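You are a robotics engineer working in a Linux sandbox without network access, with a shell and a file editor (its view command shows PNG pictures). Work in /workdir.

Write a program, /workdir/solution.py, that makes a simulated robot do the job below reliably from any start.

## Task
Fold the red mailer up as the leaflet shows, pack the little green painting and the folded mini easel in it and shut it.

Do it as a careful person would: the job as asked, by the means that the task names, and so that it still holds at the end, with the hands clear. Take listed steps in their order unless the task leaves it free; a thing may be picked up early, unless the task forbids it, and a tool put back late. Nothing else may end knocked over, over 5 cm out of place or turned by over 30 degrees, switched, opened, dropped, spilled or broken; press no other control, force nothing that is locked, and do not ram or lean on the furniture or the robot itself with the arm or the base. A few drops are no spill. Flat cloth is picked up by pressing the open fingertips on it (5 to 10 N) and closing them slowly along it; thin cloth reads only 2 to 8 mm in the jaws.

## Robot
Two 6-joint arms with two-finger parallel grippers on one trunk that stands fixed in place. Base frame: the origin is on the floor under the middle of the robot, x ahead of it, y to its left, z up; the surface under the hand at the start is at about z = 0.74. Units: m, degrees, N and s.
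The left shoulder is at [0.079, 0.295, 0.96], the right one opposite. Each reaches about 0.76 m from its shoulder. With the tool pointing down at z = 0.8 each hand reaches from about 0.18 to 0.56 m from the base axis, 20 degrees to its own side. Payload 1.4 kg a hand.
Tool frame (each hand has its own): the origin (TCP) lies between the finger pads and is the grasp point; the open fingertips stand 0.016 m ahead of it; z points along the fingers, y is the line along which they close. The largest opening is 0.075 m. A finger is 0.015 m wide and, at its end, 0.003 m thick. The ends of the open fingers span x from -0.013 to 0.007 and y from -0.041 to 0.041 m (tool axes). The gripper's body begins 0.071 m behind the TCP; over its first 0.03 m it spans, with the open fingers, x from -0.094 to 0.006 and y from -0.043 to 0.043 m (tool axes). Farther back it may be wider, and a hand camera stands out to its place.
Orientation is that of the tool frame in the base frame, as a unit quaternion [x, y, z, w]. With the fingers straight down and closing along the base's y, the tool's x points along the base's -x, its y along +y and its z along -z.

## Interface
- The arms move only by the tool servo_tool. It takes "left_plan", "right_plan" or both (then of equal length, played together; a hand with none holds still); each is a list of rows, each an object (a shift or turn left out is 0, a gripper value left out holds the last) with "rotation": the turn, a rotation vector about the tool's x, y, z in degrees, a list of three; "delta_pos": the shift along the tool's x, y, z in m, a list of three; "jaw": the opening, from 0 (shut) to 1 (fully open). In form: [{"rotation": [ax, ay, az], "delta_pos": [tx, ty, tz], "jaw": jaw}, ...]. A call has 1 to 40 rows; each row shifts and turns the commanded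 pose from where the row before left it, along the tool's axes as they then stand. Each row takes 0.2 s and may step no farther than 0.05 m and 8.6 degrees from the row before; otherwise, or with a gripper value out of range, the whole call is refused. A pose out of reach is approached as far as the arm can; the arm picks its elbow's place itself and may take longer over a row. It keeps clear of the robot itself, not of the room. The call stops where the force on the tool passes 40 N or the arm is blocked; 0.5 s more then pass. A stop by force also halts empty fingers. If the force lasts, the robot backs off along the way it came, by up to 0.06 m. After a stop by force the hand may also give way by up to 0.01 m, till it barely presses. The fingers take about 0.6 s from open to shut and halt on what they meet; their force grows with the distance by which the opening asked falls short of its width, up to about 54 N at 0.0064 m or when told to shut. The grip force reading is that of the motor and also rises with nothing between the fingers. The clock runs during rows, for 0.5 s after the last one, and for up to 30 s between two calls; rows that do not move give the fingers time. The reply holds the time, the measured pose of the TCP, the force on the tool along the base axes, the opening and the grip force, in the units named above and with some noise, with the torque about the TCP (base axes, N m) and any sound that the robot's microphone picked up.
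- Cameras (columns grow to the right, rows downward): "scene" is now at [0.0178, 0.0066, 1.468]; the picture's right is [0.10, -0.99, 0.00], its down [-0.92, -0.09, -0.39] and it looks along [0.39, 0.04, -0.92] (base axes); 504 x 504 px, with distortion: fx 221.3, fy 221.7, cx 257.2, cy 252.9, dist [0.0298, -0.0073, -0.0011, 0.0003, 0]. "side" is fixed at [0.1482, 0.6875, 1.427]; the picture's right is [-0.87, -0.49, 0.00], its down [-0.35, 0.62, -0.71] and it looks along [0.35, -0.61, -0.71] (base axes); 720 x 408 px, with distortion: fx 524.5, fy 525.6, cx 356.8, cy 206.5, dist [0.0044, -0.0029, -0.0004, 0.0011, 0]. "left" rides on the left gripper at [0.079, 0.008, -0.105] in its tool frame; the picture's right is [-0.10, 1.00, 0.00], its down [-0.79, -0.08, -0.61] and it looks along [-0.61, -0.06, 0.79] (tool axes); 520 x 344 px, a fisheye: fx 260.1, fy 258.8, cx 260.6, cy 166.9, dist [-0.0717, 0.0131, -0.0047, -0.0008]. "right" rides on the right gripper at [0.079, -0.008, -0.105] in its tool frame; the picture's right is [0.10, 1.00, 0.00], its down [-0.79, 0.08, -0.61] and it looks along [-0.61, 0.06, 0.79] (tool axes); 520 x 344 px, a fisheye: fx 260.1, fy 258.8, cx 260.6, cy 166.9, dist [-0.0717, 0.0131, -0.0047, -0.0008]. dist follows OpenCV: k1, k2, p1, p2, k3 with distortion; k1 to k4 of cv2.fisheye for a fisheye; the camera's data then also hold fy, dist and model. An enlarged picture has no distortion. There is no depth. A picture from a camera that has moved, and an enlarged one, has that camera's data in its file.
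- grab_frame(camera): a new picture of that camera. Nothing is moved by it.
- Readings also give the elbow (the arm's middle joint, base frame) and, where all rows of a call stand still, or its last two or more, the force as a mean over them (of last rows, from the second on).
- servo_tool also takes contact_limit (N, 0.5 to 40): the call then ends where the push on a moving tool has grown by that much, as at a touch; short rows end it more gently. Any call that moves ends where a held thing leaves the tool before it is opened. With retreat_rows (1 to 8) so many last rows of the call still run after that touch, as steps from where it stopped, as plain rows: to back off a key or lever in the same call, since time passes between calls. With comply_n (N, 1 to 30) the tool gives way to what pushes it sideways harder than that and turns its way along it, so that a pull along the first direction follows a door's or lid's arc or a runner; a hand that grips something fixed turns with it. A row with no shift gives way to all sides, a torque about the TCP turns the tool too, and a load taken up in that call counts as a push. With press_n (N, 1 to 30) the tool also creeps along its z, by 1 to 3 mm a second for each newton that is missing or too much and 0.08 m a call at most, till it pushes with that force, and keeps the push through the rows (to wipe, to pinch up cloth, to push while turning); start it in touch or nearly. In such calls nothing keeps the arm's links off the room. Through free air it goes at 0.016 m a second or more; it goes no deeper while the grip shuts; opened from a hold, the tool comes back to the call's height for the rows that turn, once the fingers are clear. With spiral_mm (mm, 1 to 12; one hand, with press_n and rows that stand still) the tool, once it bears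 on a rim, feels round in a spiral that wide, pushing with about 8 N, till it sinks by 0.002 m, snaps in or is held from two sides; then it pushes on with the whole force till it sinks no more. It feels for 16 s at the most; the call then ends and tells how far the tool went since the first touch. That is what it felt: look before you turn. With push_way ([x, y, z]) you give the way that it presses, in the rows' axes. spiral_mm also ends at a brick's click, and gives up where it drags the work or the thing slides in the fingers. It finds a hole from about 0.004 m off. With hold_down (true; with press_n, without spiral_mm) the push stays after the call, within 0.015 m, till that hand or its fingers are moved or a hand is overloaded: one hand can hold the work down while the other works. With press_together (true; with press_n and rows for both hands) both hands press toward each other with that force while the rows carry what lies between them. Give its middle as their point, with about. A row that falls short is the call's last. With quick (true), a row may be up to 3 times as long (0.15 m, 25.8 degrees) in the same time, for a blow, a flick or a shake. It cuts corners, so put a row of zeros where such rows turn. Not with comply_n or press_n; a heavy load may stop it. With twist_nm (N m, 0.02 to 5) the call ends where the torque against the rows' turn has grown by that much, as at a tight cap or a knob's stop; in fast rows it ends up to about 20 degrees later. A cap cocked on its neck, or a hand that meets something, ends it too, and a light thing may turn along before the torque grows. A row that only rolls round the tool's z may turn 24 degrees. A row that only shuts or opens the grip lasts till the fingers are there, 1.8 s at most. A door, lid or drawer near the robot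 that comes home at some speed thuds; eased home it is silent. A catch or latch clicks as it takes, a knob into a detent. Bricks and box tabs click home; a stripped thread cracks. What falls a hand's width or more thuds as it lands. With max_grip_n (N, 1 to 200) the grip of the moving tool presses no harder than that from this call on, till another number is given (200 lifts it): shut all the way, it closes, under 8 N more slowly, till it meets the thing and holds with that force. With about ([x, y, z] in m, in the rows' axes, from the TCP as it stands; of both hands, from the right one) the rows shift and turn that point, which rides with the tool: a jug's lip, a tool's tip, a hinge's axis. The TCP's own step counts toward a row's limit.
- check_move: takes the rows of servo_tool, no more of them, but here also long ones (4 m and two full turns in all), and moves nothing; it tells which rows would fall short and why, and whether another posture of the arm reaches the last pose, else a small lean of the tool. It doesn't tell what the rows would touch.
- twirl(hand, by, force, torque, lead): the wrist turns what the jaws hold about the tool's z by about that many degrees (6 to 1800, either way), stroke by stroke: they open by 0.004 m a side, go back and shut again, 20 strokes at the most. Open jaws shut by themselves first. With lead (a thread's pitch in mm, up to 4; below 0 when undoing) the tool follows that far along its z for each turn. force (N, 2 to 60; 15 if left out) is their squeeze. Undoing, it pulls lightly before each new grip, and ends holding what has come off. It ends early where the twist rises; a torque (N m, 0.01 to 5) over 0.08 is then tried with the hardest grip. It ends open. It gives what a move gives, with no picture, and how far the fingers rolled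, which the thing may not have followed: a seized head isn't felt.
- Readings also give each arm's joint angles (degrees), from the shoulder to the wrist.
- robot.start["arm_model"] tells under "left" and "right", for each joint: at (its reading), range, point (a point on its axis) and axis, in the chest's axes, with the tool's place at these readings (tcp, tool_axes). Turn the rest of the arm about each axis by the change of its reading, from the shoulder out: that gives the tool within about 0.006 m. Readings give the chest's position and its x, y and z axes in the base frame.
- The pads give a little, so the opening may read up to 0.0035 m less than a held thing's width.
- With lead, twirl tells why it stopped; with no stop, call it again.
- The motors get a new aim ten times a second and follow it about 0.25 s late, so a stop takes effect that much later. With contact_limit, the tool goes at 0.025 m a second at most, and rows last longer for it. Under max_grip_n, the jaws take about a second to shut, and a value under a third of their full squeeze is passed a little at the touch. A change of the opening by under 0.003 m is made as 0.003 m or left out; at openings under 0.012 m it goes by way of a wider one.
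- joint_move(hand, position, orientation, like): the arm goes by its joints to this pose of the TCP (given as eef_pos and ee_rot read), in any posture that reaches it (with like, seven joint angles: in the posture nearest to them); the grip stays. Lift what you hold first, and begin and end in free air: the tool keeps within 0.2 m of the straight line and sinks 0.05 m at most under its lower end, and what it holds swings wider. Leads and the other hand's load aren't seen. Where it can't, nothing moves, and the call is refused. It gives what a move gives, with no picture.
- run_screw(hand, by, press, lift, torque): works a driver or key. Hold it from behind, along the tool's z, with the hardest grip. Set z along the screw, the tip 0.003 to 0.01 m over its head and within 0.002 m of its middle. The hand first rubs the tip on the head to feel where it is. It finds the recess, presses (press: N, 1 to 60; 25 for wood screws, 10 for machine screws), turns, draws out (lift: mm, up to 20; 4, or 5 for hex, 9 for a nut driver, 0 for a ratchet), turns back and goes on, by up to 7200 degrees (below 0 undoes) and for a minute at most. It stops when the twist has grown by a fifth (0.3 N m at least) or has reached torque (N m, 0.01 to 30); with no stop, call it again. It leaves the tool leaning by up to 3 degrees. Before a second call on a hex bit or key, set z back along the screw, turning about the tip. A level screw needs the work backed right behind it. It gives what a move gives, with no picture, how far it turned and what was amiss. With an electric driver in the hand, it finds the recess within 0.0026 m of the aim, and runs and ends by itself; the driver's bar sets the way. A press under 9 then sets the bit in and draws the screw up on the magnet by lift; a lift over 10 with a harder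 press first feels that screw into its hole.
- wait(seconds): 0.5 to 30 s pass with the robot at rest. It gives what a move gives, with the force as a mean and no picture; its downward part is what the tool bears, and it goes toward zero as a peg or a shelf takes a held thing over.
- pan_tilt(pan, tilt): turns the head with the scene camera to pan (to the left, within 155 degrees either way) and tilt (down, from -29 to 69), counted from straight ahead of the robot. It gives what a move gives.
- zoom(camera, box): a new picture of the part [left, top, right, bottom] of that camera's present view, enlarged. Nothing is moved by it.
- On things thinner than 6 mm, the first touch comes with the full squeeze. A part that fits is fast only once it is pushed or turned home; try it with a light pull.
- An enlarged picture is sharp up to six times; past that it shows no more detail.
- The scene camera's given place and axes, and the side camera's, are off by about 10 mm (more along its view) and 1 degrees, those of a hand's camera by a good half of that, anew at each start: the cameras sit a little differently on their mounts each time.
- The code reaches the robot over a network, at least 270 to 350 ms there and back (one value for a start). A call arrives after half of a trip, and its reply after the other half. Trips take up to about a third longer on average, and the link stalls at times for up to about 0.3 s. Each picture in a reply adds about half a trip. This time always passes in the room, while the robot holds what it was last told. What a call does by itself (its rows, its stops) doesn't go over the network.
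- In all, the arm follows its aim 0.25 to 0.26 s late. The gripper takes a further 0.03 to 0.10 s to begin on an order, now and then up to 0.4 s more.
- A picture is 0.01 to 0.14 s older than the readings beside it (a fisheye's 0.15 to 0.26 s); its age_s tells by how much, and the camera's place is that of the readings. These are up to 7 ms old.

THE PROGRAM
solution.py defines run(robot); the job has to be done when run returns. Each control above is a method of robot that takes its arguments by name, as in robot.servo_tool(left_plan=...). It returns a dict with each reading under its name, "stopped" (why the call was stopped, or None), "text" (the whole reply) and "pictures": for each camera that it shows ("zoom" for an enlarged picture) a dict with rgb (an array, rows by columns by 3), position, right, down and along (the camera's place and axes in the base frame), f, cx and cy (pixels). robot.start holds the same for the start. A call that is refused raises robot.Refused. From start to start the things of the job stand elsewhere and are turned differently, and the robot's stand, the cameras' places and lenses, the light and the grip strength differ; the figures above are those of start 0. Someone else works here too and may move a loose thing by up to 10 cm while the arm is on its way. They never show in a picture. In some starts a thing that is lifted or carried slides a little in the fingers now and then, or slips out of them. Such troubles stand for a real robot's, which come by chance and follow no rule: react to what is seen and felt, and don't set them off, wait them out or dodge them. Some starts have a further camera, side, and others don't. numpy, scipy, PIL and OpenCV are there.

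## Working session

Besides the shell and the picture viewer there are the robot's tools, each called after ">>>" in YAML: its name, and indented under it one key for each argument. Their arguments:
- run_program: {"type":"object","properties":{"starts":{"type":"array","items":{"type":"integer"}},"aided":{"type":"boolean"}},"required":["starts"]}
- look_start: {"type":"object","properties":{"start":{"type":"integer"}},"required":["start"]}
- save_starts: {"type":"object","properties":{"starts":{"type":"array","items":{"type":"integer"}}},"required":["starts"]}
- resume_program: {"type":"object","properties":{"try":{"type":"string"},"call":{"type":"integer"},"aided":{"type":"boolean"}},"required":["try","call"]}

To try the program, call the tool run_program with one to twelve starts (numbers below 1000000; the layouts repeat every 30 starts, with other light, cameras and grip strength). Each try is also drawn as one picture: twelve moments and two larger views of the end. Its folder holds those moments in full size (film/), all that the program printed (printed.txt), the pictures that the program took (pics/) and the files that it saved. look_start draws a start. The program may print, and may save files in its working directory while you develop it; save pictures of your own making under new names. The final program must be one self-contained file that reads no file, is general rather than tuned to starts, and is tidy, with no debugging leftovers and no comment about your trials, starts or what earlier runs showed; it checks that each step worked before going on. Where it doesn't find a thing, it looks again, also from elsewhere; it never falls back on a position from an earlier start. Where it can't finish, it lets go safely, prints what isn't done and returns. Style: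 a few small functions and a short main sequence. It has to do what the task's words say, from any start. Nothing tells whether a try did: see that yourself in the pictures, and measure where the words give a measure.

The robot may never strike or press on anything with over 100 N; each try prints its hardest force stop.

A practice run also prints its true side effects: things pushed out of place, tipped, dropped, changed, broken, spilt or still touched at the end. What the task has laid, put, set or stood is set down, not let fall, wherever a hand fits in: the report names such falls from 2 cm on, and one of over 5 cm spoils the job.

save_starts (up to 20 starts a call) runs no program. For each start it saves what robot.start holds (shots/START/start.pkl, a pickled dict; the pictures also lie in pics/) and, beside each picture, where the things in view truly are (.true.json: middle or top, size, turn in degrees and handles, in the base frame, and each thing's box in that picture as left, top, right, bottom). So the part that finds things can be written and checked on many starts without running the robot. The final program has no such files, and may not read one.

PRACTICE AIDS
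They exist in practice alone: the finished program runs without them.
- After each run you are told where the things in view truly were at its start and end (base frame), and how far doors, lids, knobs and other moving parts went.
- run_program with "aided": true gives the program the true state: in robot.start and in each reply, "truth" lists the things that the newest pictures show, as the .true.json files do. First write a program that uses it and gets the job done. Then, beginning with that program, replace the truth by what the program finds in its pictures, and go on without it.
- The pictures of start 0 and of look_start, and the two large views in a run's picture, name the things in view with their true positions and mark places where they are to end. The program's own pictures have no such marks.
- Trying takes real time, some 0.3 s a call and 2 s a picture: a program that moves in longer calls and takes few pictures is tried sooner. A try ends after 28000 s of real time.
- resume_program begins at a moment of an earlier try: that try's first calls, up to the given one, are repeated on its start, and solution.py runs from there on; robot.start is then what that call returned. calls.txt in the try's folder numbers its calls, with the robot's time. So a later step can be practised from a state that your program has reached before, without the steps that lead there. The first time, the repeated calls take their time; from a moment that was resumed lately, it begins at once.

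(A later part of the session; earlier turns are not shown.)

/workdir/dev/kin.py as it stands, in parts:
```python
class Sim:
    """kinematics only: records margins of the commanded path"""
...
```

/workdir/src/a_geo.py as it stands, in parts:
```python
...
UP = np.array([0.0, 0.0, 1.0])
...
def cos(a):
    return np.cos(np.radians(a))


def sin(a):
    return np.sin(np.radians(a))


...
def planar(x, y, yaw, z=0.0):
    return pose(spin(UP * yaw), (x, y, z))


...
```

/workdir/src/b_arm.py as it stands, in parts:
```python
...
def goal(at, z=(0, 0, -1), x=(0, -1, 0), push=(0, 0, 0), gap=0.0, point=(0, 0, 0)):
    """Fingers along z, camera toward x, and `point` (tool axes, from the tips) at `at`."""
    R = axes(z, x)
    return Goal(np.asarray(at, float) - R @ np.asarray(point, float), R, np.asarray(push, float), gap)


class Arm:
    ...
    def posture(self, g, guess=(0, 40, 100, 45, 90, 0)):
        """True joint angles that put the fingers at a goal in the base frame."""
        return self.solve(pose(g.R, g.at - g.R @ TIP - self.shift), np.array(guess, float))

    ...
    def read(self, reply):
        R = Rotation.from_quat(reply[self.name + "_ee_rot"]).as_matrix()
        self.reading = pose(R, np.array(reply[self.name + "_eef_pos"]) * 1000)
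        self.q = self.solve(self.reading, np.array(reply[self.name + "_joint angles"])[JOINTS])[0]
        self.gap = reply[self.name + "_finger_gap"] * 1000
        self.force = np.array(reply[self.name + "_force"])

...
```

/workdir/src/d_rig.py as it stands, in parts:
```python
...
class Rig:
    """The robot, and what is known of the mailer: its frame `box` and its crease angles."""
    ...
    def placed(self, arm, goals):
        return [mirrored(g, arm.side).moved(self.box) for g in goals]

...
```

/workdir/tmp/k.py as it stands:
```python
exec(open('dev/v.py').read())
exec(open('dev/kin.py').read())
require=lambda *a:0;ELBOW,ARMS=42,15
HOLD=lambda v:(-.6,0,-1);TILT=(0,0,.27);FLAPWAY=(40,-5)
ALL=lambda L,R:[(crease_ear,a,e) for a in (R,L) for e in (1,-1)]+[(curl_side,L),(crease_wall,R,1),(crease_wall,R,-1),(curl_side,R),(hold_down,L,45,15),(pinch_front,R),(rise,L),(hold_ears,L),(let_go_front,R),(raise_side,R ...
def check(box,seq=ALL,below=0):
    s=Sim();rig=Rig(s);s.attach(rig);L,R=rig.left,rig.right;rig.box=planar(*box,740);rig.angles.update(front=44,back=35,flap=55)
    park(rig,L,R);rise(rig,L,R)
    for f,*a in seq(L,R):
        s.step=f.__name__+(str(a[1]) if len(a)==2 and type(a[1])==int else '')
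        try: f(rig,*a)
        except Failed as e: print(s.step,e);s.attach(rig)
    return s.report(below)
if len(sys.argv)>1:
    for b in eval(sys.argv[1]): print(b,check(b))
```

>>> run_program:
  starts: [4,10,1,17,5]
  aided: true

```text
start 4: the program ran to its end; ended at 682 s after 287 calls; force stops 2, the hardest at 50 N; side effects: mailer right inner is still touched; mailer left back ear is still touched; picture: runs/070_start4/film.png
truly, at the start (base frame, m): red mailer middle [0.392, 0.179, 0.741], turned -72.0 degrees; little green painting middle [0.411, -0.176, 0.748], turned -127.0 degrees; red mailer inside top [0.396, 0.18, 0.743], turned -72.0 degrees; folded mini easel middle [0.686, -0.047, 0.749], turned -78.0 degrees; red mailer front wall middle [0.31, 0.152, 0.741], turned to 0.0 degrees (shut 90.0, open 0.0); red mailer left front ear middle [0.277, 0.257, 0.741], turned to -0.0 degrees (shut 90.0, open 0.0); red mailer right front ear middle [0.345, 0.048, 0.741], turned to -0.0 degrees (shut 90.0, open 0.0); red mailer left outer wall middle [0.355, 0.291, 0.741], turned to -0.0 degrees (shut 90.0, open 0.0); red mailer left wall top middle [0.345, 0.322, 0.741], turned to 0.0 degrees (shut 90.0, open 0.0); red mailer right outer wall middle [0.428, 0.067, 0.741], turned to -0.0 degrees (shut 90.0, open 0.0); red mailer back wall middle [0.474, 0.205, 0.741], turned to -0.0 degrees (shut 90.0, open 0.0); red mailer left inner wall middle [0.335, 0.353, 0.741], turned to 0.0 degrees (shut 90.0, open 0.0); red mailer right wall top middle [0.439, 0.035, 0.741], turned to 0.0 degrees (shut 90.0, open 0.0); red mailer left back ear middle [0.439, 0.309, 0.741], turned to 0.0 degrees (shut 90.0, open 0.0); red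 mailer right back ear middle [0.506, 0.1, 0.741], turned to 0.0 degrees (shut 90.0, open 0.0); red mailer right inner wall middle [0.449, 0.005, 0.741], turned to 0.0 degrees (shut 90.0, open 0.0)
truly, at the end (base frame, m): red mailer middle [0.425, -0.004, 0.741], turned -90.0 degrees; little green painting middle [0.397, -0.423, 0.748], turned -110.0 degrees; red mailer inside top [0.429, -0.004, 0.743], turned -90.0 degrees; folded mini easel middle [0.419, -0.334, 0.749], turned -94.0 degrees; red mailer right wall top middle [0.425, -0.09, 0.804], turned to 14.5 degrees (shut 90.0, open 0.0); red mailer right inner wall middle [0.425, -0.061, 0.802], turned to 85.6 degrees (shut 90.0, open 0.0); red mailer left back ear middle [0.456, 0.084, 0.77], turned to 83.3 degrees (shut 90.0, open 0.0); red mailer right outer wall middle [0.425, -0.092, 0.771], turned to 90.5 degrees (shut 90.0, open 0.0); red mailer right front ear middle [0.374, -0.088, 0.779], turned to 91.5 degrees (shut 90.0, open 0.0); red mailer left front ear middle [0.371, 0.087, 0.778], turned to 74.7 degrees (shut 90.0, open 0.0); red mailer right back ear middle [0.457, -0.086, 0.77], turned to 95.0 degrees (shut 90.0, open 0.0); red mailer left outer wall middle [0.424, 0.114, 0.742], turned to 0.3 degrees (shut 90.0, open 0.0); red mailer left lid wing middle [0.482, 0.095, 0.856], turned to -1.5 degrees (shut 90.0, open 0.0); red mailer right lid wing middle [0.484, -0.102, 0.856], turned to -1.4 degrees (shut 90.0, open 0.0); red mailer back wall middle [0.481, -0.003, 0.771], turned to 90.0 degrees (shut 90.0, open 0.0); red mailer left wall top middle [0.424, 0.147, 0.742], turned to 2.1 degrees (shut 90.0, open 0.0)
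truly, parts that move: red mailer front wall turns from 90 (shut) to 0 (open) degrees: 0 at the start, 0 to 88.2 on the way, 87.9 at the end; red mailer left front ear turns from 90 (shut) to 0 (open) degrees: -0 at the start, -0 to 172 on the way, 74.7 at the end; red mailer right front ear turns from 90 (shut) to 0 (open) degrees: -0 at the start, -0 to 172 on the way, 91.5 at the end; red mailer left outer wall turns from 90 (shut) to 0 (open) degrees: -0 at the start, -0 to 0.5 on the way, 0.3 at the end; red mailer left wall top turns from 90 (shut) to 0 (open) degrees: 0 at the start, -0.1 to 16.3 on the way, 2.1 at the end; red mailer right outer wall turns from 90 (shut) to 0 (open) degrees: -0 at the start, -0 to 90.6 on the way, 90.5 at the end; red mailer back wall turns from 90 (shut) to 0 (open) degrees: -0 at the start, -0 to 92.4 on the way, 90 at the end; red mailer left inner wall turns from 90 (shut) to 0 (open) degrees: 0 at the start, -0.1 to 29.8 on the way, 10 at the end
table 272.0 648.0 [-9.3  5.8]
gap 51.5 5.1 gap 47.4 3.7 272.0 804.0
l8:202 r8:116 r8:59 l8:24 crease_ear | box 3 3 y0 t0 | rfe=91 | g 0.0 0.0 f 16 31
crease_ear | box -5 4 y0 t0 | lfe=91 | g 0.0 0.0 f 31 15
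crease_ear | box 3 4 y0 t0 | rbe=91 | g 0.0 0.0 f 14 28
crease_ear | box -2 4 y0 t0 | lbe=91 | g 0.0 0.0 f 24 16
curl_side | box 0 0 y0 t0 | li=10 | g 0.0 0.0 f 29 11
crease_wall | box 2 -4 y-2 t0 |  | g 0.0 0.0 f 12 27
   >> stopped in row 9 (left hand): the force on the tool passed its limit at 40 N (the readings are from after the stop); the commanded pose is now the measured onet: 550.5
crease_wall | box 1 4 y2 t0 | rfe=72 | g 0.0 0.0 f 9 28
curl_side | box 0 0 y0 t0 | ri=10 rt=3 | g 0.0 0.0 f 10 28
pinch_front | box 1 -0 y0 t0 | front=88 lbe=88 back=34 | g 2.7 0.0 f 34 27
rise | box 0 0 y0 t0 |  | g 2.7 0.0 f 13 3
hold_ears | box 0 0 y0 t0 | lbe=84 back=92 lid=-3 | g 2.7 62.2 f 13 16
let_go_front | box -1 0 y0 t0 |  | g 12.6 62.4 f 2 19
raise_side | box -0 -1 y-1 t0 | ri=26 lfe=76 rt=19 rfe=76 ro=68 | g 49.8 62.6 f 4 18
   >> stopped in row 12 (right hand): the force on the tool passed its limit at 50 N (the readings are from after the stop); the commanded pose is now the measured one
FAILED roll_side stopped in row 12 (right hand): the force on the tool passed its limit at 50 N (the readings are from after the stop); the commanded pose is now the measured one

start 10: the program ran to its end; ended at 605 s after 262 calls; force stops 0; side effects: mailer is still touched; mailer front is still touched; picture: runs/070_start10/film.png
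truly, at the start (base frame, m): red mailer middle [0.473, 0.159, 0.741], turned -95.0 degrees; little green painting middle [0.449, -0.148, 0.748], turned 38.0 degrees; red mailer inside top [0.477, 0.159, 0.743], turned -95.0 degrees; folded mini easel middle [0.646, -0.089, 0.749], turned -153.0 degrees; red mailer front wall middle [0.387, 0.166, 0.741], turned to -0.0 degrees (shut 90.0, open 0.0); red mailer left front ear middle [0.397, 0.275, 0.741], turned to -0.0 degrees (shut 90.0, open 0.0); red mailer right front ear middle [0.38, 0.056, 0.741], turned to -0.0 degrees (shut 90.0, open 0.0); red mailer left outer wall middle [0.482, 0.277, 0.741], turned to -0.0 degrees (shut 90.0, open 0.0); red mailer right outer wall middle [0.463, 0.042, 0.741], turned to -0.0 degrees (shut 90.0, open 0.0); red mailer left wall top middle [0.485, 0.31, 0.741], turned to 0.0 degrees (shut 90.0, open 0.0); red mailer right wall top middle [0.461, 0.009, 0.741], turned to 0.0 degrees (shut 90.0, open 0.0); red mailer left inner wall middle [0.487, 0.342, 0.741], turned to 0.0 degrees (shut 90.0, open 0.0); red mailer right inner wall middle [0.458, -0.023, 0.741], turned to 0.0 degrees (shut 90.0, open 0.0); red mailer back wall middle [0.559, 0.152, 0.741], turned to -0.0 degrees (shut 90.0, open 0.0); red mailer left back ear middle [0.566, 0.262, 0.741], turned to 0.0 degrees (shut 90.0, open 0.0); red mailer right back ear middle [0.548, 0.043, 0.741], turned to 0.0 degrees (shut 90.0, open 0.0)
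truly, at the end (base frame, m): red mailer middle [0.453, 0.01, 0.741], turned -90.0 degrees; little green painting middle [0.443, -0.413, 0.748], turned 73.0 degrees; red mailer inside top [0.457, 0.01, 0.743], turned -90.0 degrees; folded mini easel middle [0.429, -0.325, 0.749], turned -97.0 degrees; red mailer right front ear middle [0.413, -0.082, 0.774], turned to 73.7 degrees (shut 90.0, open 0.0); red mailer front wall middle [0.39, 0.01, 0.77], turned to 76.9 degrees (shut 90.0, open 0.0); red mailer left front ear middle [0.415, 0.094, 0.775], turned to 90.8 degrees (shut 90.0, open 0.0); red mailer left back ear middle [0.519, 0.094, 0.778], turned to 90.5 degrees (shut 90.0, open 0.0); red mailer left outer wall middle [0.454, 0.128, 0.742], turned to 0.2 degrees (shut 90.0, open 0.0); red mailer back wall middle [0.534, 0.009, 0.758], turned to 34.4 degrees (shut 90.0, open 0.0); red mailer left wall top middle [0.454, 0.16, 0.742], turned to 1.5 degrees (shut 90.0, open 0.0); red mailer right outer wall middle [0.452, -0.108, 0.742], turned to 0.2 degrees (shut 90.0, open 0.0); red mailer left inner wall middle [0.454, 0.192, 0.748], turned to 10.5 degrees (shut 90.0, open 0.0); red mailer right wall top middle [0.452, -0.141, 0.742], turned to 1.8 degrees (shut 90.0, open 0.0); red mailer right back ear middle [0.518, -0.075, 0.778], turned to 90.8 degrees (shut 90.0, open 0.0); red mailer left lid wing middle [0.605, 0.107, 0.806], turned to 0.1 degrees (shut 90.0, open 0.0)
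truly, parts that move: red mailer front wall turns from 90 (shut) to 0 (open) degrees: -0 at the start, -0.3 to 90 on the way, 76.9 at the end; red mailer left front ear turns from 90 (shut) to 0 (open) degrees: -0 at the start, -0 to 172 on the way, 90.8 at the end; red mailer right front ear turns from 90 (shut) to 0 (open) degrees: -0 at the start, -0 to 172 on the way, 73.7 at the end; red mailer left outer wall turns from 90 (shut) to 0 (open) degrees: -0 at the start, -0 to 0.4 on the way, 0.2 at the end; red mailer right outer wall turns from 90 (shut) to 0 (open) degrees: -0 at the start, -0 to 0.3 on the way, 0.2 at the end; red mailer left wall top turns from 90 (shut) to 0 (open) degrees: 0 at the start, -0.2 to 15.8 on the way, 1.5 at the end; red mailer right wall top turns from 90 (shut) to 0 (open) degrees: 0 at the start, 0 to 16.1 on the way, 1.8 at the end; red mailer left inner wall turns from 90 (shut) to 0 (open) degrees: 0 at the start, 0 to 30.4 on the way, 10.5 at the end
table 364.0 644.0 [-4.1 -3.8]
gap 51.8 4.5 gap 32.0 1.7 364.0 844.0
l8:142 l8:23 crease_ear | box 2 2 y-0 t0 | rfe=91 | g 0.0 0.0 f 14 31
crease_ear | box -2 2 y-0 t0 | lfe=91 | g 0.0 0.0 f 29 13
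l8:45 l8:14 crease_ear | box 3 6 y-0 t0 | rbe=91 | g 0.0 0.0 f 16 27
crease_ear | box -2 4 y-0 t0 | lbe=91 | g 0.0 0.0 f 29 19
curl_side | box -1 -0 y-0 t0 | li=10 | g 0.0 0.0 f 27 12
crease_wall | box 1 -2 y-1 t0 |  | g 0.0 0.0 f 12 28
crease_wall | box 1 3 y1 t0 | rfe=74 | g 0.0 0.0 f 7 28
curl_side | box 1 0 y-0 t0 | ri=11 | g 0.0 0.0 f 10 29
   >> stopped in row 3 (right hand): the held thing left the tool; the commanded pose is now the measured one
   >> stopped in row 13 (right hand): the held thing left the tool; the commanded pose is now the measured onet: 604.8
   >> stopped in row 3 (right hand): the held thing left the tool; the commanded pose is now the measured one
FAILED pinch_front stopped in row 3 (right hand): the held thing left the tool; the commanded pose is now the measured one

start 1: the program ran to its end; ended at 630 s after 266 calls; force stops 2, the hardest at 44 N; side effects: mailer is still touched; picture: runs/070_start1/film.png
truly, at the start (base frame, m): red mailer middle [0.3, 0.062, 0.741], turned -66.0 degrees; little green painting middle [0.33, -0.217, 0.748], turned 172.0 degrees; red mailer inside top [0.303, 0.064, 0.743], turned -66.0 degrees; folded mini easel middle [0.509, -0.091, 0.749], turned 114.0 degrees; red mailer front wall middle [0.222, 0.027, 0.741], turned to 0.0 degrees (shut 90.0, open 0.0); red mailer left outer wall middle [0.251, 0.17, 0.741], turned to -0.0 degrees (shut 90.0, open 0.0); red mailer left front ear middle [0.177, 0.127, 0.741], turned to -0.0 degrees (shut 90.0, open 0.0); red mailer back wall middle [0.378, 0.098, 0.741], turned to -0.0 degrees (shut 90.0, open 0.0); red mailer left wall top middle [0.237, 0.2, 0.741], turned to 0.0 degrees (shut 90.0, open 0.0); red mailer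 left back ear middle [0.331, 0.197, 0.741], turned to 0.0 degrees (shut 90.0, open 0.0); red mailer left inner wall middle [0.224, 0.229, 0.741], turned to 0.0 degrees (shut 90.0, open 0.0); red mailer right outer wall middle [0.349, -0.045, 0.741], turned to -0.0 degrees (shut 90.0, open 0.0); red mailer right front ear middle [0.268, -0.073, 0.741], turned to -0.0 degrees (shut 90.0, open 0.0); red mailer right inner wall middle [0.376, -0.104, 0.741], turned to 0.0 degrees (shut 90.0, open 0.0); red mailer right back ear middle [0.422, -0.003, 0.741], turned to 0.0 degrees (shut 90.0, open 0.0); red mailer right wall top middle [0.362, -0.075, 0.741], turned to 0.0 degrees (shut 90.0, open 0.0)
truly, at the end (base frame, m): red mailer middle [0.399, 0.004, 0.741], turned -89.0 degrees; little green painting middle [0.403, -0.412, 0.748], turned 71.0 degrees; red mailer inside top [0.403, 0.004, 0.743], turned -89.0 degrees; folded mini easel middle [0.43, -0.326, 0.749], turned 86.0 degrees; red mailer right front ear middle [0.316, -0.083, 0.767], turned to 88.4 degrees (shut 90.0, open 0.0); red mailer left back ear middle [0.462, 0.091, 0.778], turned to 87.8 degrees (shut 90.0, open 0.0); red mailer left outer wall middle [0.396, 0.122, 0.742], turned to 0.0 degrees (shut 90.0, open 0.0); red mailer front wall middle [0.313, 0.002, 0.742], turned to 1.0 degrees (shut 90.0, open 0.0); red mailer back wall middle [0.479, 0.005, 0.758], turned to 34.8 degrees (shut 90.0, open 0.0); red mailer left wall top middle [0.396, 0.155, 0.742], turned to 1.3 degrees (shut 90.0, open 0.0); red mailer left front ear middle [0.313, 0.087, 0.767], turned to 91.2 degrees (shut 90.0, open 0.0); red mailer right outer wall middle [0.401, -0.114, 0.742], turned to 0.0 degrees (shut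 90.0, open 0.0); red mailer left inner wall middle [0.395, 0.186, 0.748], turned to 12.1 degrees (shut 90.0, open 0.0); red mailer right wall top middle [0.402, -0.147, 0.742], turned to 2.5 degrees (shut 90.0, open 0.0); red mailer left lid wing middle [0.548, 0.105, 0.807], turned to 0.1 degrees (shut 90.0, open 0.0); red mailer right back ear middle [0.466, -0.079, 0.778], turned to 91.3 degrees (shut 90.0, open 0.0)
truly, parts that move: red mailer front wall turns from 90 (shut) to 0 (open) degrees: 0 at the start, 0 to 7.5 on the way, 1 at the end; red mailer left outer wall turns from 90 (shut) to 0 (open) degrees: -0 at the start, -0 to 0.1 on the way, 0 at the end; red mailer left front ear turns from 90 (shut) to 0 (open) degrees: -0 at the start, -0 to 172 on the way, 91.2 at the end; red mailer back wall turns from 90 (shut) to 0 (open) degrees: -0 at the start, -0.1 to 85.5 on the way, 34.8 at the end; red mailer left wall top turns from 90 (shut) to 0 (open) degrees: 0 at the start, -0.1 to 15.4 on the way, 1.3 at the end; red mailer left back ear turns from 90 (shut) to 0 (open) degrees: 0 at the start, 0 to 172 on the way, 87.8 at the end; red mailer left inner wall turns from 90 (shut) to 0 (open) degrees: 0 at the start, 0 to 33.5 on the way, 12.1 at the end; red mailer right outer wall turns from 90 (shut) to 0 (open) degrees: -0 at the start, -0 to 0.4 on the way, 0 at the end
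table 192.0 512.0 [ 0.7 -2.6]
gap 51.7 4.6 gap 0.0 5.2 FAILED the easel is not in the hand
gap 28.3 4.8 192.0 652.0
r8:127 l8:59 r10:56 l10:46 crease_ear | box 4 4 y1 t0 | rfe=91 | g 0.0 0.0 f 14 33
crease_ear | box -3 3 y-1 t0 | lfe=92 | g 0.0 0.0 f 31 15
crease_ear | box 5 4 y2 t0 |  | g 0.0 0.0 f 18 26
crease_ear | box -3 4 y-0 t0 |  | g 0.0 0.0 f 30 16
curl_side | box 0 0 y-0 t0 | li=12 | g 0.0 0.0 f 28 10
crease_wall | box 1 -2 y-2 t0 | rbe=91 | g 0.0 0.0 f 12 29
   >> stopped in row 8 (left hand): the force on the tool passed its limit at 40 N (the readings are from after the stop); the commanded pose is now the measured onet: 563.2
crease_wall | box 2 4 y2 t0 |  | g 0.0 0.0 f 8 29
curl_side | box 0 1 y-0 t0 | ri=10 | g 0.0 0.0 f 11 29
   >> stopped in row 4 (right hand): the force on the tool passed its limit at 44 N (the readings are from after the stop); the commanded pose is now the measured one
FAILED pinch_front stopped in row 4 (right hand): the force on the tool passed its limit at 44 N (the readings are from after the stop); the commanded pose is now the measured one

start 17: the program ran to its end; ended at 735 s after 316 calls; force stops 1, the hardest at 51 N; side effects: mailer right inner is still touched; mailer left back ear is still touched; picture: runs/070_start17/film.png
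truly, at the start (base frame, m): red mailer middle [0.39, 0.097, 0.741], turned -169.0 degrees; little green painting middle [0.296, -0.206, 0.748], turned -31.0 degrees; red mailer inside top [0.391, 0.093, 0.743], turned -169.0 degrees; folded mini easel middle [0.437, -0.234, 0.749], turned 113.0 degrees; red mailer right outer wall middle [0.274, 0.075, 0.741], turned to -0.0 degrees (shut 90.0, open 0.0); red mailer right wall top middle [0.242, 0.069, 0.741], turned to -0.0 degrees (shut 90.0, open 0.0); red mailer right inner wall middle [0.21, 0.063, 0.741], turned to -0.0 degrees (shut 90.0, open 0.0); red mailer right front ear middle [0.267, 0.16, 0.741], turned to -0.0 degrees (shut 90.0, open 0.0); red mailer right back ear middle [0.298, -0.007, 0.741], turned to 0.0 degrees (shut 90.0, open 0.0); red mailer front wall middle [0.374, 0.181, 0.741], turned to 0.0 degrees (shut 90.0, open 0.0); red mailer back wall middle [0.406, 0.012, 0.741], turned to -0.0 degrees (shut 90.0, open 0.0); red mailer right lid wing middle [0.324, -0.09, 0.741], turned to 0.0 degrees (shut 90.0, open 0.0); red mailer lid middle [0.421, -0.071, 0.741], turned to -0.0 degrees (shut 90.0, open 0.0); red mailer left outer wall middle [0.506, 0.118, 0.741], turned to -0.0 degrees (shut 90.0, open 0.0); red mailer left front ear middle [0.482, 0.2, 0.741], turned to -0.0 degrees (shut 90.0, open 0.0); red mailer left back ear middle [0.514, 0.034, 0.741], turned to 0.0 degrees (shut 90.0, open 0.0)
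truly, at the end (base frame, m): red mailer middle [0.415, 0.014, 0.741], turned -92.0 degrees; little green painting middle [0.41, -0.421, 0.748], turned -108.0 degrees; red mailer inside top [0.419, 0.014, 0.743], turned -92.0 degrees; folded mini easel middle [0.641, -0.176, 0.749], turned 135.0 degrees; red mailer right inner wall middle [0.414, -0.052, 0.802], turned to 65.7 degrees (shut 90.0, open 0.0); red mailer left back ear middle [0.451, 0.098, 0.771], turned to 89.4 degrees (shut 90.0, open 0.0); red mailer right wall top middle [0.413, -0.083, 0.803], turned to 40.4 degrees (shut 90.0, open 0.0); red mailer right front ear middle [0.362, -0.058, 0.777], turned to 119.5 degrees (shut 90.0, open 0.0); red mailer left front ear middle [0.368, 0.106, 0.778], turned to 75.4 degrees (shut 90.0, open 0.0); red mailer right outer wall middle [0.413, -0.08, 0.771], turned to 80.3 degrees (shut 90.0, open 0.0); red mailer left outer wall middle [0.419, 0.132, 0.742], turned to 0.8 degrees (shut 90.0, open 0.0); red mailer right back ear middle [0.446, -0.072, 0.771], turned to 89.6 degrees (shut 90.0, open 0.0); red mailer left lid wing middle [0.481, 0.111, 0.856], turned to -1.4 degrees (shut 90.0, open 0.0); red mailer back wall middle [0.473, 0.012, 0.771], turned to 87.3 degrees (shut 90.0, open 0.0); red mailer left wall top middle [0.42, 0.164, 0.743], turned to 1.7 degrees (shut 90.0, open 0.0); red mailer right lid wing middle [0.476, -0.087, 0.856], turned to -1.4 degrees (shut 90.0, open 0.0)
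truly, parts that move: red mailer right outer wall turns from 90 (shut) to 0 (open) degrees: -0 at the start, -0 to 90.6 on the way, 80.3 at the end; red mailer right wall top turns from 90 (shut) to 0 (open) degrees: -0 at the start, -0 to 60.3 on the way, 40.4 at the end; red mailer right inner wall turns from 90 (shut) to 0 (open) degrees: -0 at the start, -0 to 130.3 on the way, 65.7 at the end; red mailer right front ear turns from 90 (shut) to 0 (open) degrees: -0 at the start, -0.1 to 172 on the way, 119.5 at the end; red mailer right back ear turns from 90 (shut) to 0 (open) degrees: 0 at the start, -0.1 to 172 on the way, 89.6 at the end; red mailer front wall turns from 90 (shut) to 0 (open) degrees: 0 at the start, 0 to 90.1 on the way, 61.3 at the end; red mailer back wall turns from 90 (shut) to 0 (open) degrees: -0 at the start, -0.1 to 92.4 on the way, 87.3 at the end; red mailer right lid wing turns from 90 (shut) to 0 (open) degrees: 0 at the start, -2.8 to 0.1 on the way, -1.4 at the end
table 216.0 688.0 [-13.    1.1]
gap 51.5 24.1    >> stopped in row 5 (right hand): the held thing left the tool; the commanded pose is now the measured onet: 113.5
FAILED the painting is not in the hand
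gap 52.1 3.9 gap 0.0 5.9 FAILED the easel is not in the hand
gap 0.0 5.5 FAILED the easel is not in the hand
216.0 688.0
r8:209 r8:143 l8:100 r8:71 crease_ear | box 2 2 y-0 t0 | rfe=91 | g 0.0 0.0 f 34 32
crease_ear | box -5 4 y0 t0 | lfe=91 | g 0.0 0.0 f 32 15
crease_ear | box 2 3 y0 t0 |  | g 0.0 0.0 f 17 27
crease_ear | box -3 3 y0 t0 |  | g 0.0 0.0 f 28 18
curl_side | box 0 0 y0 t0 | li=10 | g 0.0 0.0 f 26 12
crease_wall | box 1 -2 y-1 t0 | rbe=91 | g 0.0 0.0 f 12 26
crease_wall | box 1 3 y2 t0 |  | g 0.0 0.0 f 9 27
curl_side | box 0 0 y0 t0 | ri=12 | g 0.0 0.0 f 12 28
pinch_front | box 0 0 y0 t0 | front=88 lbe=91 back=34 | g 2.6 0.0 f 32 27
rise | box -0 1 y0 t0 |  | g 2.6 0.0 f 14 2
hold_ears | box 0 -1 y0 t0 | back=92 lid=-4 | g 2.6 62.4 f 15 17
let_go_front | box 0 0 y0 t0 |  | g 11.9 62.4 f 2 19
raise_side | box 0 0 y0 t0 | ri=24 rt=12 ro=75 | g 49.8 62.4 f 5 19
roll_side | box 0 0 y0 t0 | ro=90 ri=129 rt=41 lfe=86 | g 17.5 62.0 f 2 20
seat_side | box 0 0 y0 t0 | ri=65 rt=34 lfe=76 rfe=87 ro=57 | g 4.3 62.0 f 27 20
   >> stopped in row 7 (right hand): the force on the tool passed its limit at 51 N (the readings are from after the stop); the commanded pose is now the measured one
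FAILED hold_side stopped in row 7 (right hand): the force on the tool passed its limit at 51 N (the readings are from after the stop); the commanded pose is now the measured one

start 5: the program ran to its end; ended at 679 s after 296 calls; force stops 1, the hardest at 47 N; side effects: mailer right side is still touched; mailer right inner is still touched; mailer left back ear is still touched; picture: runs/070_start5/film.png
truly, at the start (base frame, m): red mailer middle [0.384, 0.215, 0.741], turned -75.0 degrees; little green painting middle [0.294, -0.011, 0.748], turned -44.0 degrees; red mailer inside top [0.388, 0.216, 0.743], turned -75.0 degrees; folded mini easel middle [0.467, -0.094, 0.749], turned -11.0 degrees; red mailer front wall middle [0.302, 0.192, 0.741], turned to 0.0 degrees (shut 90.0, open 0.0); red mailer left front ear middle [0.274, 0.299, 0.741], turned to -0.0 degrees (shut 90.0, open 0.0); red mailer left outer wall middle [0.353, 0.329, 0.741], turned to -0.0 degrees (shut 90.0, open 0.0); red mailer right front ear middle [0.332, 0.087, 0.741], turned to -0.0 degrees (shut 90.0, open 0.0); red mailer left wall top middle [0.344, 0.361, 0.741], turned to 0.0 degrees (shut 90.0, open 0.0); red mailer back wall middle [0.468, 0.238, 0.741], turned to -0.0 degrees (shut 90.0, open 0.0); red mailer right outer wall middle [0.416, 0.101, 0.741], turned to -0.0 degrees (shut 90.0, open 0.0); red mailer left back ear middle [0.437, 0.344, 0.741], turned to 0.0 degrees (shut 90.0, open 0.0); red mailer left inner wall middle [0.336, 0.392, 0.741], turned to 0.0 degrees (shut 90.0, open 0.0); red mailer right wall top middle [0.424, 0.07, 0.741], turned to 0.0 degrees (shut 90.0, open 0.0); red mailer right back ear middle [0.495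, 0.132, 0.741], turned to 0.0 degrees (shut 90.0, open 0.0); poured clock face middle [0.565, -0.585, 0.788], turned -90.0 degrees
truly, at the end (base frame, m): red mailer middle [0.42, 0.009, 0.741], turned -88.0 degrees; little green painting middle [0.41, -0.409, 0.748], turned -108.0 degrees; red mailer inside top [0.424, 0.009, 0.743], turned -88.0 degrees; folded mini easel middle [0.402, -0.32, 0.749], turned -94.0 degrees; red mailer right wall top middle [0.423, -0.078, 0.804], turned to 16.6 degrees (shut 90.0, open 0.0); red mailer right inner wall middle [0.422, -0.051, 0.794], turned to 98.7 degrees (shut 90.0, open 0.0); red mailer left back ear middle [0.45, 0.097, 0.77], turned to 83.9 degrees (shut 90.0, open 0.0); red mailer right outer wall middle [0.423, -0.079, 0.771], turned to 90.3 degrees (shut 90.0, open 0.0); red mailer right front ear middle [0.373, -0.077, 0.778], turned to 91.5 degrees (shut 90.0, open 0.0); red mailer left front ear middle [0.368, 0.099, 0.778], turned to 74.5 degrees (shut 90.0, open 0.0); red mailer right back ear middle [0.454, -0.074, 0.77], turned to 92.3 degrees (shut 90.0, open 0.0); red mailer left outer wall middle [0.417, 0.127, 0.742], turned to 0.8 degrees (shut 90.0, open 0.0); red mailer left lid wing middle [0.477, 0.109, 0.856], turned to -1.4 degrees (shut 90.0, open 0.0); red mailer right lid wing middle [0.482, -0.088, 0.856], turned to -1.4 degrees (shut 90.0, open 0.0); red mailer back wall middle [0.477, 0.01, 0.771], turned to 89.5 degrees (shut 90.0, open 0.0); red mailer left wall top middle [0.416, 0.16, 0.743], turned to 2.1 degrees (shut 90.0, open 0.0)
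truly, parts that move: red mailer front wall turns from 90 (shut) to 0 (open) degrees: 0 at the start, 0 to 89.2 on the way, 86.8 at the end; red mailer left front ear turns from 90 (shut) to 0 (open) degrees: -0 at the start, -0 to 172 on the way, 74.5 at the end; red mailer left outer wall turns from 90 (shut) to 0 (open) degrees: -0 at the start, -0 to 2.7 on the way, 0.8 at the end; red mailer right front ear turns from 90 (shut) to 0 (open) degrees: -0 at the start, -0 to 172 on the way, 91.5 at the end; red mailer left wall top turns from 90 (shut) to 0 (open) degrees: 0 at the start, -0.1 to 16.3 on the way, 2.1 at the end; red mailer back wall turns from 90 (shut) to 0 (open) degrees: -0 at the start, -0 to 92.4 on the way, 89.5 at the end; red mailer right outer wall turns from 90 (shut) to 0 (open) degrees: -0 at the start, -0 to 90.5 on the way, 90.3 at the end; red mailer left back ear turns from 90 (shut) to 0 (open) degrees: 0 at the start, -0.1 to 172 on the way, 83.9 at the end
table 316.0 704.0 [-0.2 -5.3]
gap 51.7 10.5 gap 33.0 2.4 180.0 708.0
l8:218 l8:138 r8:54 l8:27 crease_ear | box 3 4 y0 t0 | rfe=90 | g 0.0 0.0 f 16 31
crease_ear | box -3 2 y-0 t0 | lfe=91 | g 0.0 0.0 f 31 12
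crease_ear | box 3 5 y-0 t0 | rbe=91 | g 0.0 0.0 f 16 25
crease_ear | box -1 2 y-0 t0 | lbe=91 | g 0.0 0.0 f 25 17
curl_side | box 0 0 y-0 t0 | li=10 | g 0.0 0.0 f 28 12
crease_wall | box 1 -3 y-2 t0 |  | g 0.0 0.0 f 11 28
crease_wall | box 1 3 y1 t0 | rfe=75 | g 0.0 0.0 f 8 28
curl_side | box 1 -0 y-0 t0 | ri=11 | g 0.0 0.0 f 11 27
pinch_front | box 1 -0 y-0 t0 | front=88 back=34 | g 2.6 0.0 f 34 29
rise | box 0 0 y-0 t0 |  | g 2.6 0.0 f 13 3
hold_ears | box 0 0 y-0 t0 | lbe=81 back=92 lid=-3 | g 2.6 61.5 f 12 21
let_go_front | box 0 0 y-0 t0 |  | g 12.6 61.5 f 2 22
raise_side | box 0 0 y-0 t0 | ri=30 rt=20 ro=66 rfe=86 | g 50.3 61.5 f 4 20
roll_side | box -1 0 y-0 t0 | ro=90 ri=113 rfe=90 rt=67 | g 8.3 61.4 f 2 20
seat_side | box 0 0 y1 t0 | rt=41 ri=59 lfe=75 rfe=86 ro=82 rw=-3 | g 4.4 61.5 f 26 20
   >> stopped in row 7 (right hand): the force on the tool passed its limit at 47 N (the readings are from after the stop); the commanded pose is now the measured one
FAILED hold_side stopped in row 7 (right hand): the force on the tool passed its limit at 47 N (the readings are from after the stop); the commanded pose is now the measured one
```

```bash
cd /workdir; grep -l "heard: click" runs/*/printed.txt; for f in $(grep -l "heard: click" runs/*/printed.txt); do echo $f; cut -c1-210 $f | sed 's/ rw=-*[0-9]*//; s/ lw=-*[0-9]*//'; done | tail -60
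```

```text
runs/044_start14/printed.txt
runs/046_start14/printed.txt
runs/047_start14/printed.txt
light | box -0 1 y0 t0 | front=89 back=91 rfe=90 rbe=90 ro=90 rt=81 ri=99 lfe=96 lbe=92 lt=3 | R[0 3 5] f[ 2 -2  9] g9.5 L[ 4  2 -6] f[ 0  1 18] g62.1
P10 | box -0 1 y0 t0 | front=89 back=91 rfe=90 rbe=90 ro=90 rt=81 ri=99 lfe=96 lbe=92 lt=3 | R[0 2 1] f[ 0 -1  9] g9.5 L[ 4  2 -6] f[ 0  2 19] g62.1
P20 | box 0 0 y0 t0 | front=89 back=91 rfe=90 rbe=90 ro=90 rt=82 ri=99 lfe=96 lbe=91 lt=3 | R[ 0 -1 -4] f[0 1 9] g9.5 L[ 4  2 -6] f[-1  0 19] g62.1
    None 0.2 ["right joints allow a turn about the tool's z of: [70.0, -170.0]"]
open | box 0 0 y0 t0 | front=89 back=91 rfe=90 rbe=90 ro=90 rt=81 ri=98 lfe=96 lbe=91 lt=3 | R[ 0  0 -1] f[ 2 -1  1] g20.4 L[ 4  2 -6] f[ 0  2 18] g62.0
out | box 0 0 y0 t0 | back=91 rfe=90 rbe=90 ro=90 rt=81 ri=98 lfe=96 lbe=91 lt=3 | R[-1  1  0] f[ 0  1 -1] g20.4 L[ 4  2 -6] f[ 0  0 18] g62.0
SAVED out 407.1
runs/046_start14/printed.txt
light | box 0 0 y0 t0 | front=83 back=83 rfe=90 rbe=90 ro=90 rt=76 ri=105 lfe=90 lbe=90 lo=90 lt=72 li=108 | R[1 2 2] f[ 1 -2 15] g9.3 L[-1  3  3] f[ 0 -1  8] g9.1
down | box 0 0 y0 t0 | front=83 back=83 rfe=90 rbe=90 ro=90 rt=78 ri=102 lfe=90 lbe=90 lo=90 lt=72 li=108 | R[ 2  2 -1] f[ 1 -2 15] g9.3 L[-1  3  3] f[0 0 6] g9.1
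clicks 0
light | box 4 -2 y-1 t0 | front=83 back=83 rfe=90 rbe=90 ro=90 rt=80 ri=100 lfe=90 lbe=90 lo=90 lt=71 li=109 | R[ 4 -3 -6] f[0 3 5] g9.1 L[-4  3  3] f[ 0 -2  4] g9.2
   >> heard: click, click
down | box 4 -2 y-1 t0 | front=84 back=84 rfe=90 rbe=90 ro=90 rt=80 ri=100 lfe=90 lbe=90 lo=90 lt=71 li=109 | R[ 4 -4 -1] f[ 2 -1 19] g9.1 L[-4  3  3] f[ 0 -1  3] g9.2
clicks 2
SAVED seat 448.5
light | box 0 0 y0 t0 | front=86 back=86 rfe=90 rbe=90 ro=90 rt=80 ri=100 lfe=90 lbe=90 lo=90 lt=75 li=105 | R[ 4 -3 -2] f[ 2 -3 18] g9.1 L[ 0  1 -3] f[-1 -1  7] g9.3
down | box 0 0 y0 t0 | front=86 back=86 rfe=90 rbe=90 ro=90 rt=80 ri=100 lfe=90 lbe=90 lo=90 lt=76 li=105 | R[ 4 -3 -2] f[ 2 -2 18] g9.1 L[-1  0 -2] f[ 0  1 10] g9.6
clicks 0
light | box -4 -2 y2 t0 | front=86 back=86 rfe=90 rbe=90 ro=90 rt=80 ri=100 lfe=90 lbe=90 lo=90 lt=76 li=104 | R[ 1 -2 -2] f[ 2 -2 13] g9.2 L[ 1 -4 -7] f[0 2 0] g9.2
down | box -4 -2 y2 t0 | front=86 back=86 rfe=90 rbe=90 ro=90 rt=80 ri=100 lfe=90 lbe=90 lo=90 lt=76 li=104 | R[ 1 -2 -2] f[ 1  0 13] g9.2 L[ 2 -5 -3] f[ 2 -4 12] g9.2
clicks 0
light | box -6 -2 y2 t0 | front=86 back=86 rfe=90 rbe=90 ro=90 rt=80 ri=100 lfe=90 lbe=90 lo=90 lt=76 li=105 | R[ 0 -2 -2] f[ 1 -1 12] g9.2 L[ 2 -5 -7] f[0 0 1] g9.3
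down | box -6 -2 y2 t0 | front=86 back=86 rfe=90 rbe=90 ro=90 rt=80 ri=100 lfe=90 lbe=90 lo=90 lt=76 li=105 | R[ 0 -2 -2] f[ 0  0 10] g9.2 L[ 3 -5 -4] f[ 3 -3 17] g9.5
clicks 0
light | box -7 -2 y2 t0 | front=86 back=86 rfe=90 rbe=90 ro=90 rt=80 ri=100 lfe=90 lbe=90 lo=90 lt=76 li=104 | R[-1 -2 -3] f[-1 -1 10] g9.2 L[ 3 -5 -8] f[1 0 1] g9.0
down | box -7 -2 y2 t0 | front=86 back=86 rfe=90 rbe=90 ro=90 rt=80 ri=100 lfe=90 lbe=90 lo=90 lt=76 li=104 | R[-1 -2 -3] f[0 1 9] g9.2 L[ 3 -5 -4] f[ 1 -2 17] g9.0
clicks 0
FAILED no click
runs/047_start14/printed.txt
   >> heard: click, click
down | box 0 0 y0 t0 | front=89 back=91 rfe=90 rbe=90 ro=90 rt=82 ri=98 lfe=96 lbe=91 lt=3 | R[ 1 -1 -4] f[ 0  0 10] g9.5 L[ 4  2 -6] f[-1  1 17] g62.1
open | box 0 0 y0 t0 | front=89 back=91 rfe=90 rbe=90 ro=90 rt=81 ri=98 lfe=96 lbe=91 lt=3 | R[ 0  0 -1] f[-1  0  0] g24.3 L[ 4  2 -6] f[-1  2 17] g62.1
above | box 0 0 y0 t0 | back=91 rfe=90 rbe=90 ro=90 rt=81 ri=98 lfe=96 lbe=91 lt=3 | R[-1  1  3] f[0 1 0] g4.7 L[ 4  2 -6] f[-1  0 17] g62.0
pressed | box 0 0 y0 t0 | back=91 rfe=90 rbe=90 ro=90 rt=94 ri=87 lfe=96 lbe=91 lt=3 | R[ 4 -6 -5] f[ 2 -2 25] g4.5 L[ 4  2 -6] f[-1  2 18] g62.0
off | box 0 0 y0 t0 | back=91 rfe=90 rbe=90 ro=90 rt=92 ri=87 lfe=96 lbe=91 lt=3 | R[-1  0  0] f[-1  0 -1] g4.7 L[ 4  2 -6] f[ 0  1 19] g62.0
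clicks 2
SAVED seat 416.5
held | box 0 0 y0 t0 | front=89 back=91 rfe=90 rbe=90 ro=90 rt=92 ri=88 lfe=96 lbe=91 lt=3 | R[ 0 -3 -2] f[ 2 -4  7] g8.7 L[ 4  2 -6] f[-1  3 15] g62.0
SAVED hold_side 423.5
free | box 0 0 y0 t0 | front=89 back=90 rfe=90 rbe=90 ro=90 rt=92 ri=88 lfe=94 lbe=83 | R[ 0 -3 -2] f[1 0 7] g8.7 L[-1  2  1] f[ 0 -2  0] g62.3
SAVED let_go_ears 433.2
under | box 0 0 y1 t0 | front=89 rfe=90 rbe=90 ro=90 rt=93 ri=88 lt=6 li=14 | R[ 1 -3 -2] f[ 0 -1  7] g8.7 L[ 3 -1 -2] f[ 4  1 -1] g0.0
up | box 0 -1 y1 t0 | front=89 rfe=90 rbe=90 ro=90 rt=93 ri=88 lfe=94 lbe=88 lo=73 lt=13 li=22 | R[ 1 -3 -3] f[0 0 7] g8.7 L[ 1 -1 -1] f[0 2 1] g49.9
SAVED raise_side 445.3
shut | box 2 0 y0 t0 | front=89 back=89 rfe=90 rbe=90 ro=90 rt=93 ri=88 lfe=90 lbe=90 lo=90 lt=72 li=109 | R[ 2 -3 -3] f[ 1 -1  8] g8.7 L[-2  3  5] f[-1 -1 13] g8.5
SAVED roll_side 453.4
down | box 0 0 y0 t0 | front=89 back=89 rfe=90 rbe=90 ro=90 rt=93 ri=88 lfe=90 lbe=90 lo=90 lt=82 li=99 | R[ 2 -3 -3] f[ 1 -1  8] g8.7 L[-1  2 -1] f[ 2 -1 16] g9.3
open | box 0 0 y0 t0 | front=89 rfe=90 rbe=90 ro=90 rt=93 ri=88 lfe=90 lbe=90 lo=90 lt=81 li=98 | R[ 2 -3 -3] f[ 1 -1  8] g8.6 L[-1  2 -1] f[ 0 -1 -1] g24.2
above | box -1 -0 y0 t0 | front=89 rfe=90 rbe=90 ro=90 rt=93 ri=88 lfe=90 lbe=90 lo=90 lt=81 li=98 | R[ 2 -3 -2] f[0 0 8] g8.6 L[0 3 1] f[-2  2 -1] g4.4
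pressed | box -1 -0 y0 t0 | front=89 rfe=90 rbe=90 ro=90 rt=93 ri=88 lfe=90 lbe=90 lo=90 lt=94 li=86 | R[ 2 -3 -3] f[0 0 7] g8.6 L[ 2 -6 -6] f[ 1 -2 26] g4.3
off | box -1 -0 y0 t0 | front=89 rfe=90 rbe=90 ro=90 rt=93 ri=88 lfe=90 lbe=90 lo=90 lt=93 li=87 | R[ 2 -3 -3] f[ 2 -2  9] g8.6 L[-3  3  1] f[ 0  0 -1] g4.4
clicks 2
SAVED seat 477.9
SAVED rise 483.2
out | box 0 0 y0 t0 | rfe=90 ro=90 rt=92 ri=88 lfe=90 lo=90 lt=93 | R[ 1  1 -1] f[ 0 -2 -1] g19.6 L[1 2 2] f[-1 -2 -1] g4.4
SAVED let_go_side 493.3
SAVED park 496.8
end | box 0 0 y0 t0 | rt=92 lfe=90 lo=90 lt=93 | R[0 3 2] f[1 0 0] g19.6 L[0 3 1] f[0 1 2] g4.4
SAVED note 499.7
```

```bash
cd /workdir; cat > tmp/x.py <<'E'
exec(open('tmp/k.py').read())
rig=Rig(Sim());print(rig.right.limits)
for bx in (375,435):
  rig.box=planar(bx,10,-90,740)
  for v in (-105,0,105):
    for nm,z,x in [('down30',(-cos(30),0,-sin(30)),-UP),('up55',(-cos(55),0,-sin(55)),UP),('up50y',(-cos(50),.2,-sin(50)),UP),('flank25',(-cos(25),0,-sin(25)),-V)]:
        o=[]
        for a in rig.arms:
            a.limits[:,5]=-200,200;q,ok=a.posture(rig.placed(a,[goal((55,v,52),z,x)])[0]);o.append(f'{q[2:].round().astype(int)}{"" if ok else "X"}')
        print(bx,v,nm,*o)
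E
python3 tmp/x.py
```

```text
[[-148.  -88.    2.  -88.    2. -118.]
 [ 173.  118.  175.   88.  178.  118.]]
375 -105 down30 [154 -32  41 -41] [156 -28  38 -47]
375 -105 up55 [149  -5  60 124] [150  -3  58 119]
375 -105 up50y [163 -37  65 148] [165 -36  63 144]
375 -105 flank25 [146 -37  31  40] [146 -30  29  33]
375 0 down30 [128 -10  36 -53] [129  -5  34 -58]
375 0 up55 [123  12  57 114] [124  13  57 110]
375 0 up50y [140 -17  59 137] [141 -16  57 134]
375 0 flank25 [118 -10  28  31] [118  -4  27  25]
375 105 down30 [ 97  12  34 -60] [ 97  16  33 -65]
375 105 up55 [ 91  30  56 108] [ 92  31  56 105]
375 105 up50y [112   1  57 131] [113   2  55 128]
375 105 flank25 [83 16 27 25] [82 21 26 20]
435 -105 down30 [140 -19  38 -49] [141 -15  36 -54]
435 -105 up55 [135   4  58 117] [136   6  57 113]
435 -105 up50y [150 -25  61 141] [152 -24  59 137]
435 -105 flank25 [131 -21  29  34] [130 -14  28  28]
435 0 down30 [111   3  34 -58] [112   7  33 -62]
435 0 up55 [106  22  57 110] [107  23  56 107]
435 0 up50y [125  -7  57 134] [126  -5  56 130]
435 0 flank25 [99  5 28 27] [99 10 27 22]
435 105 down30 [ 74  27  33 -64] [ 74  30  32 -68]
435 105 up55 [ 67  44  56 106] [ 68  45  56 104]
435 105 up50y [ 93  12  56 129] [ 94  13  55 126]
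435 105 flank25 [53 34 27 22] [51 39 26 18]
```

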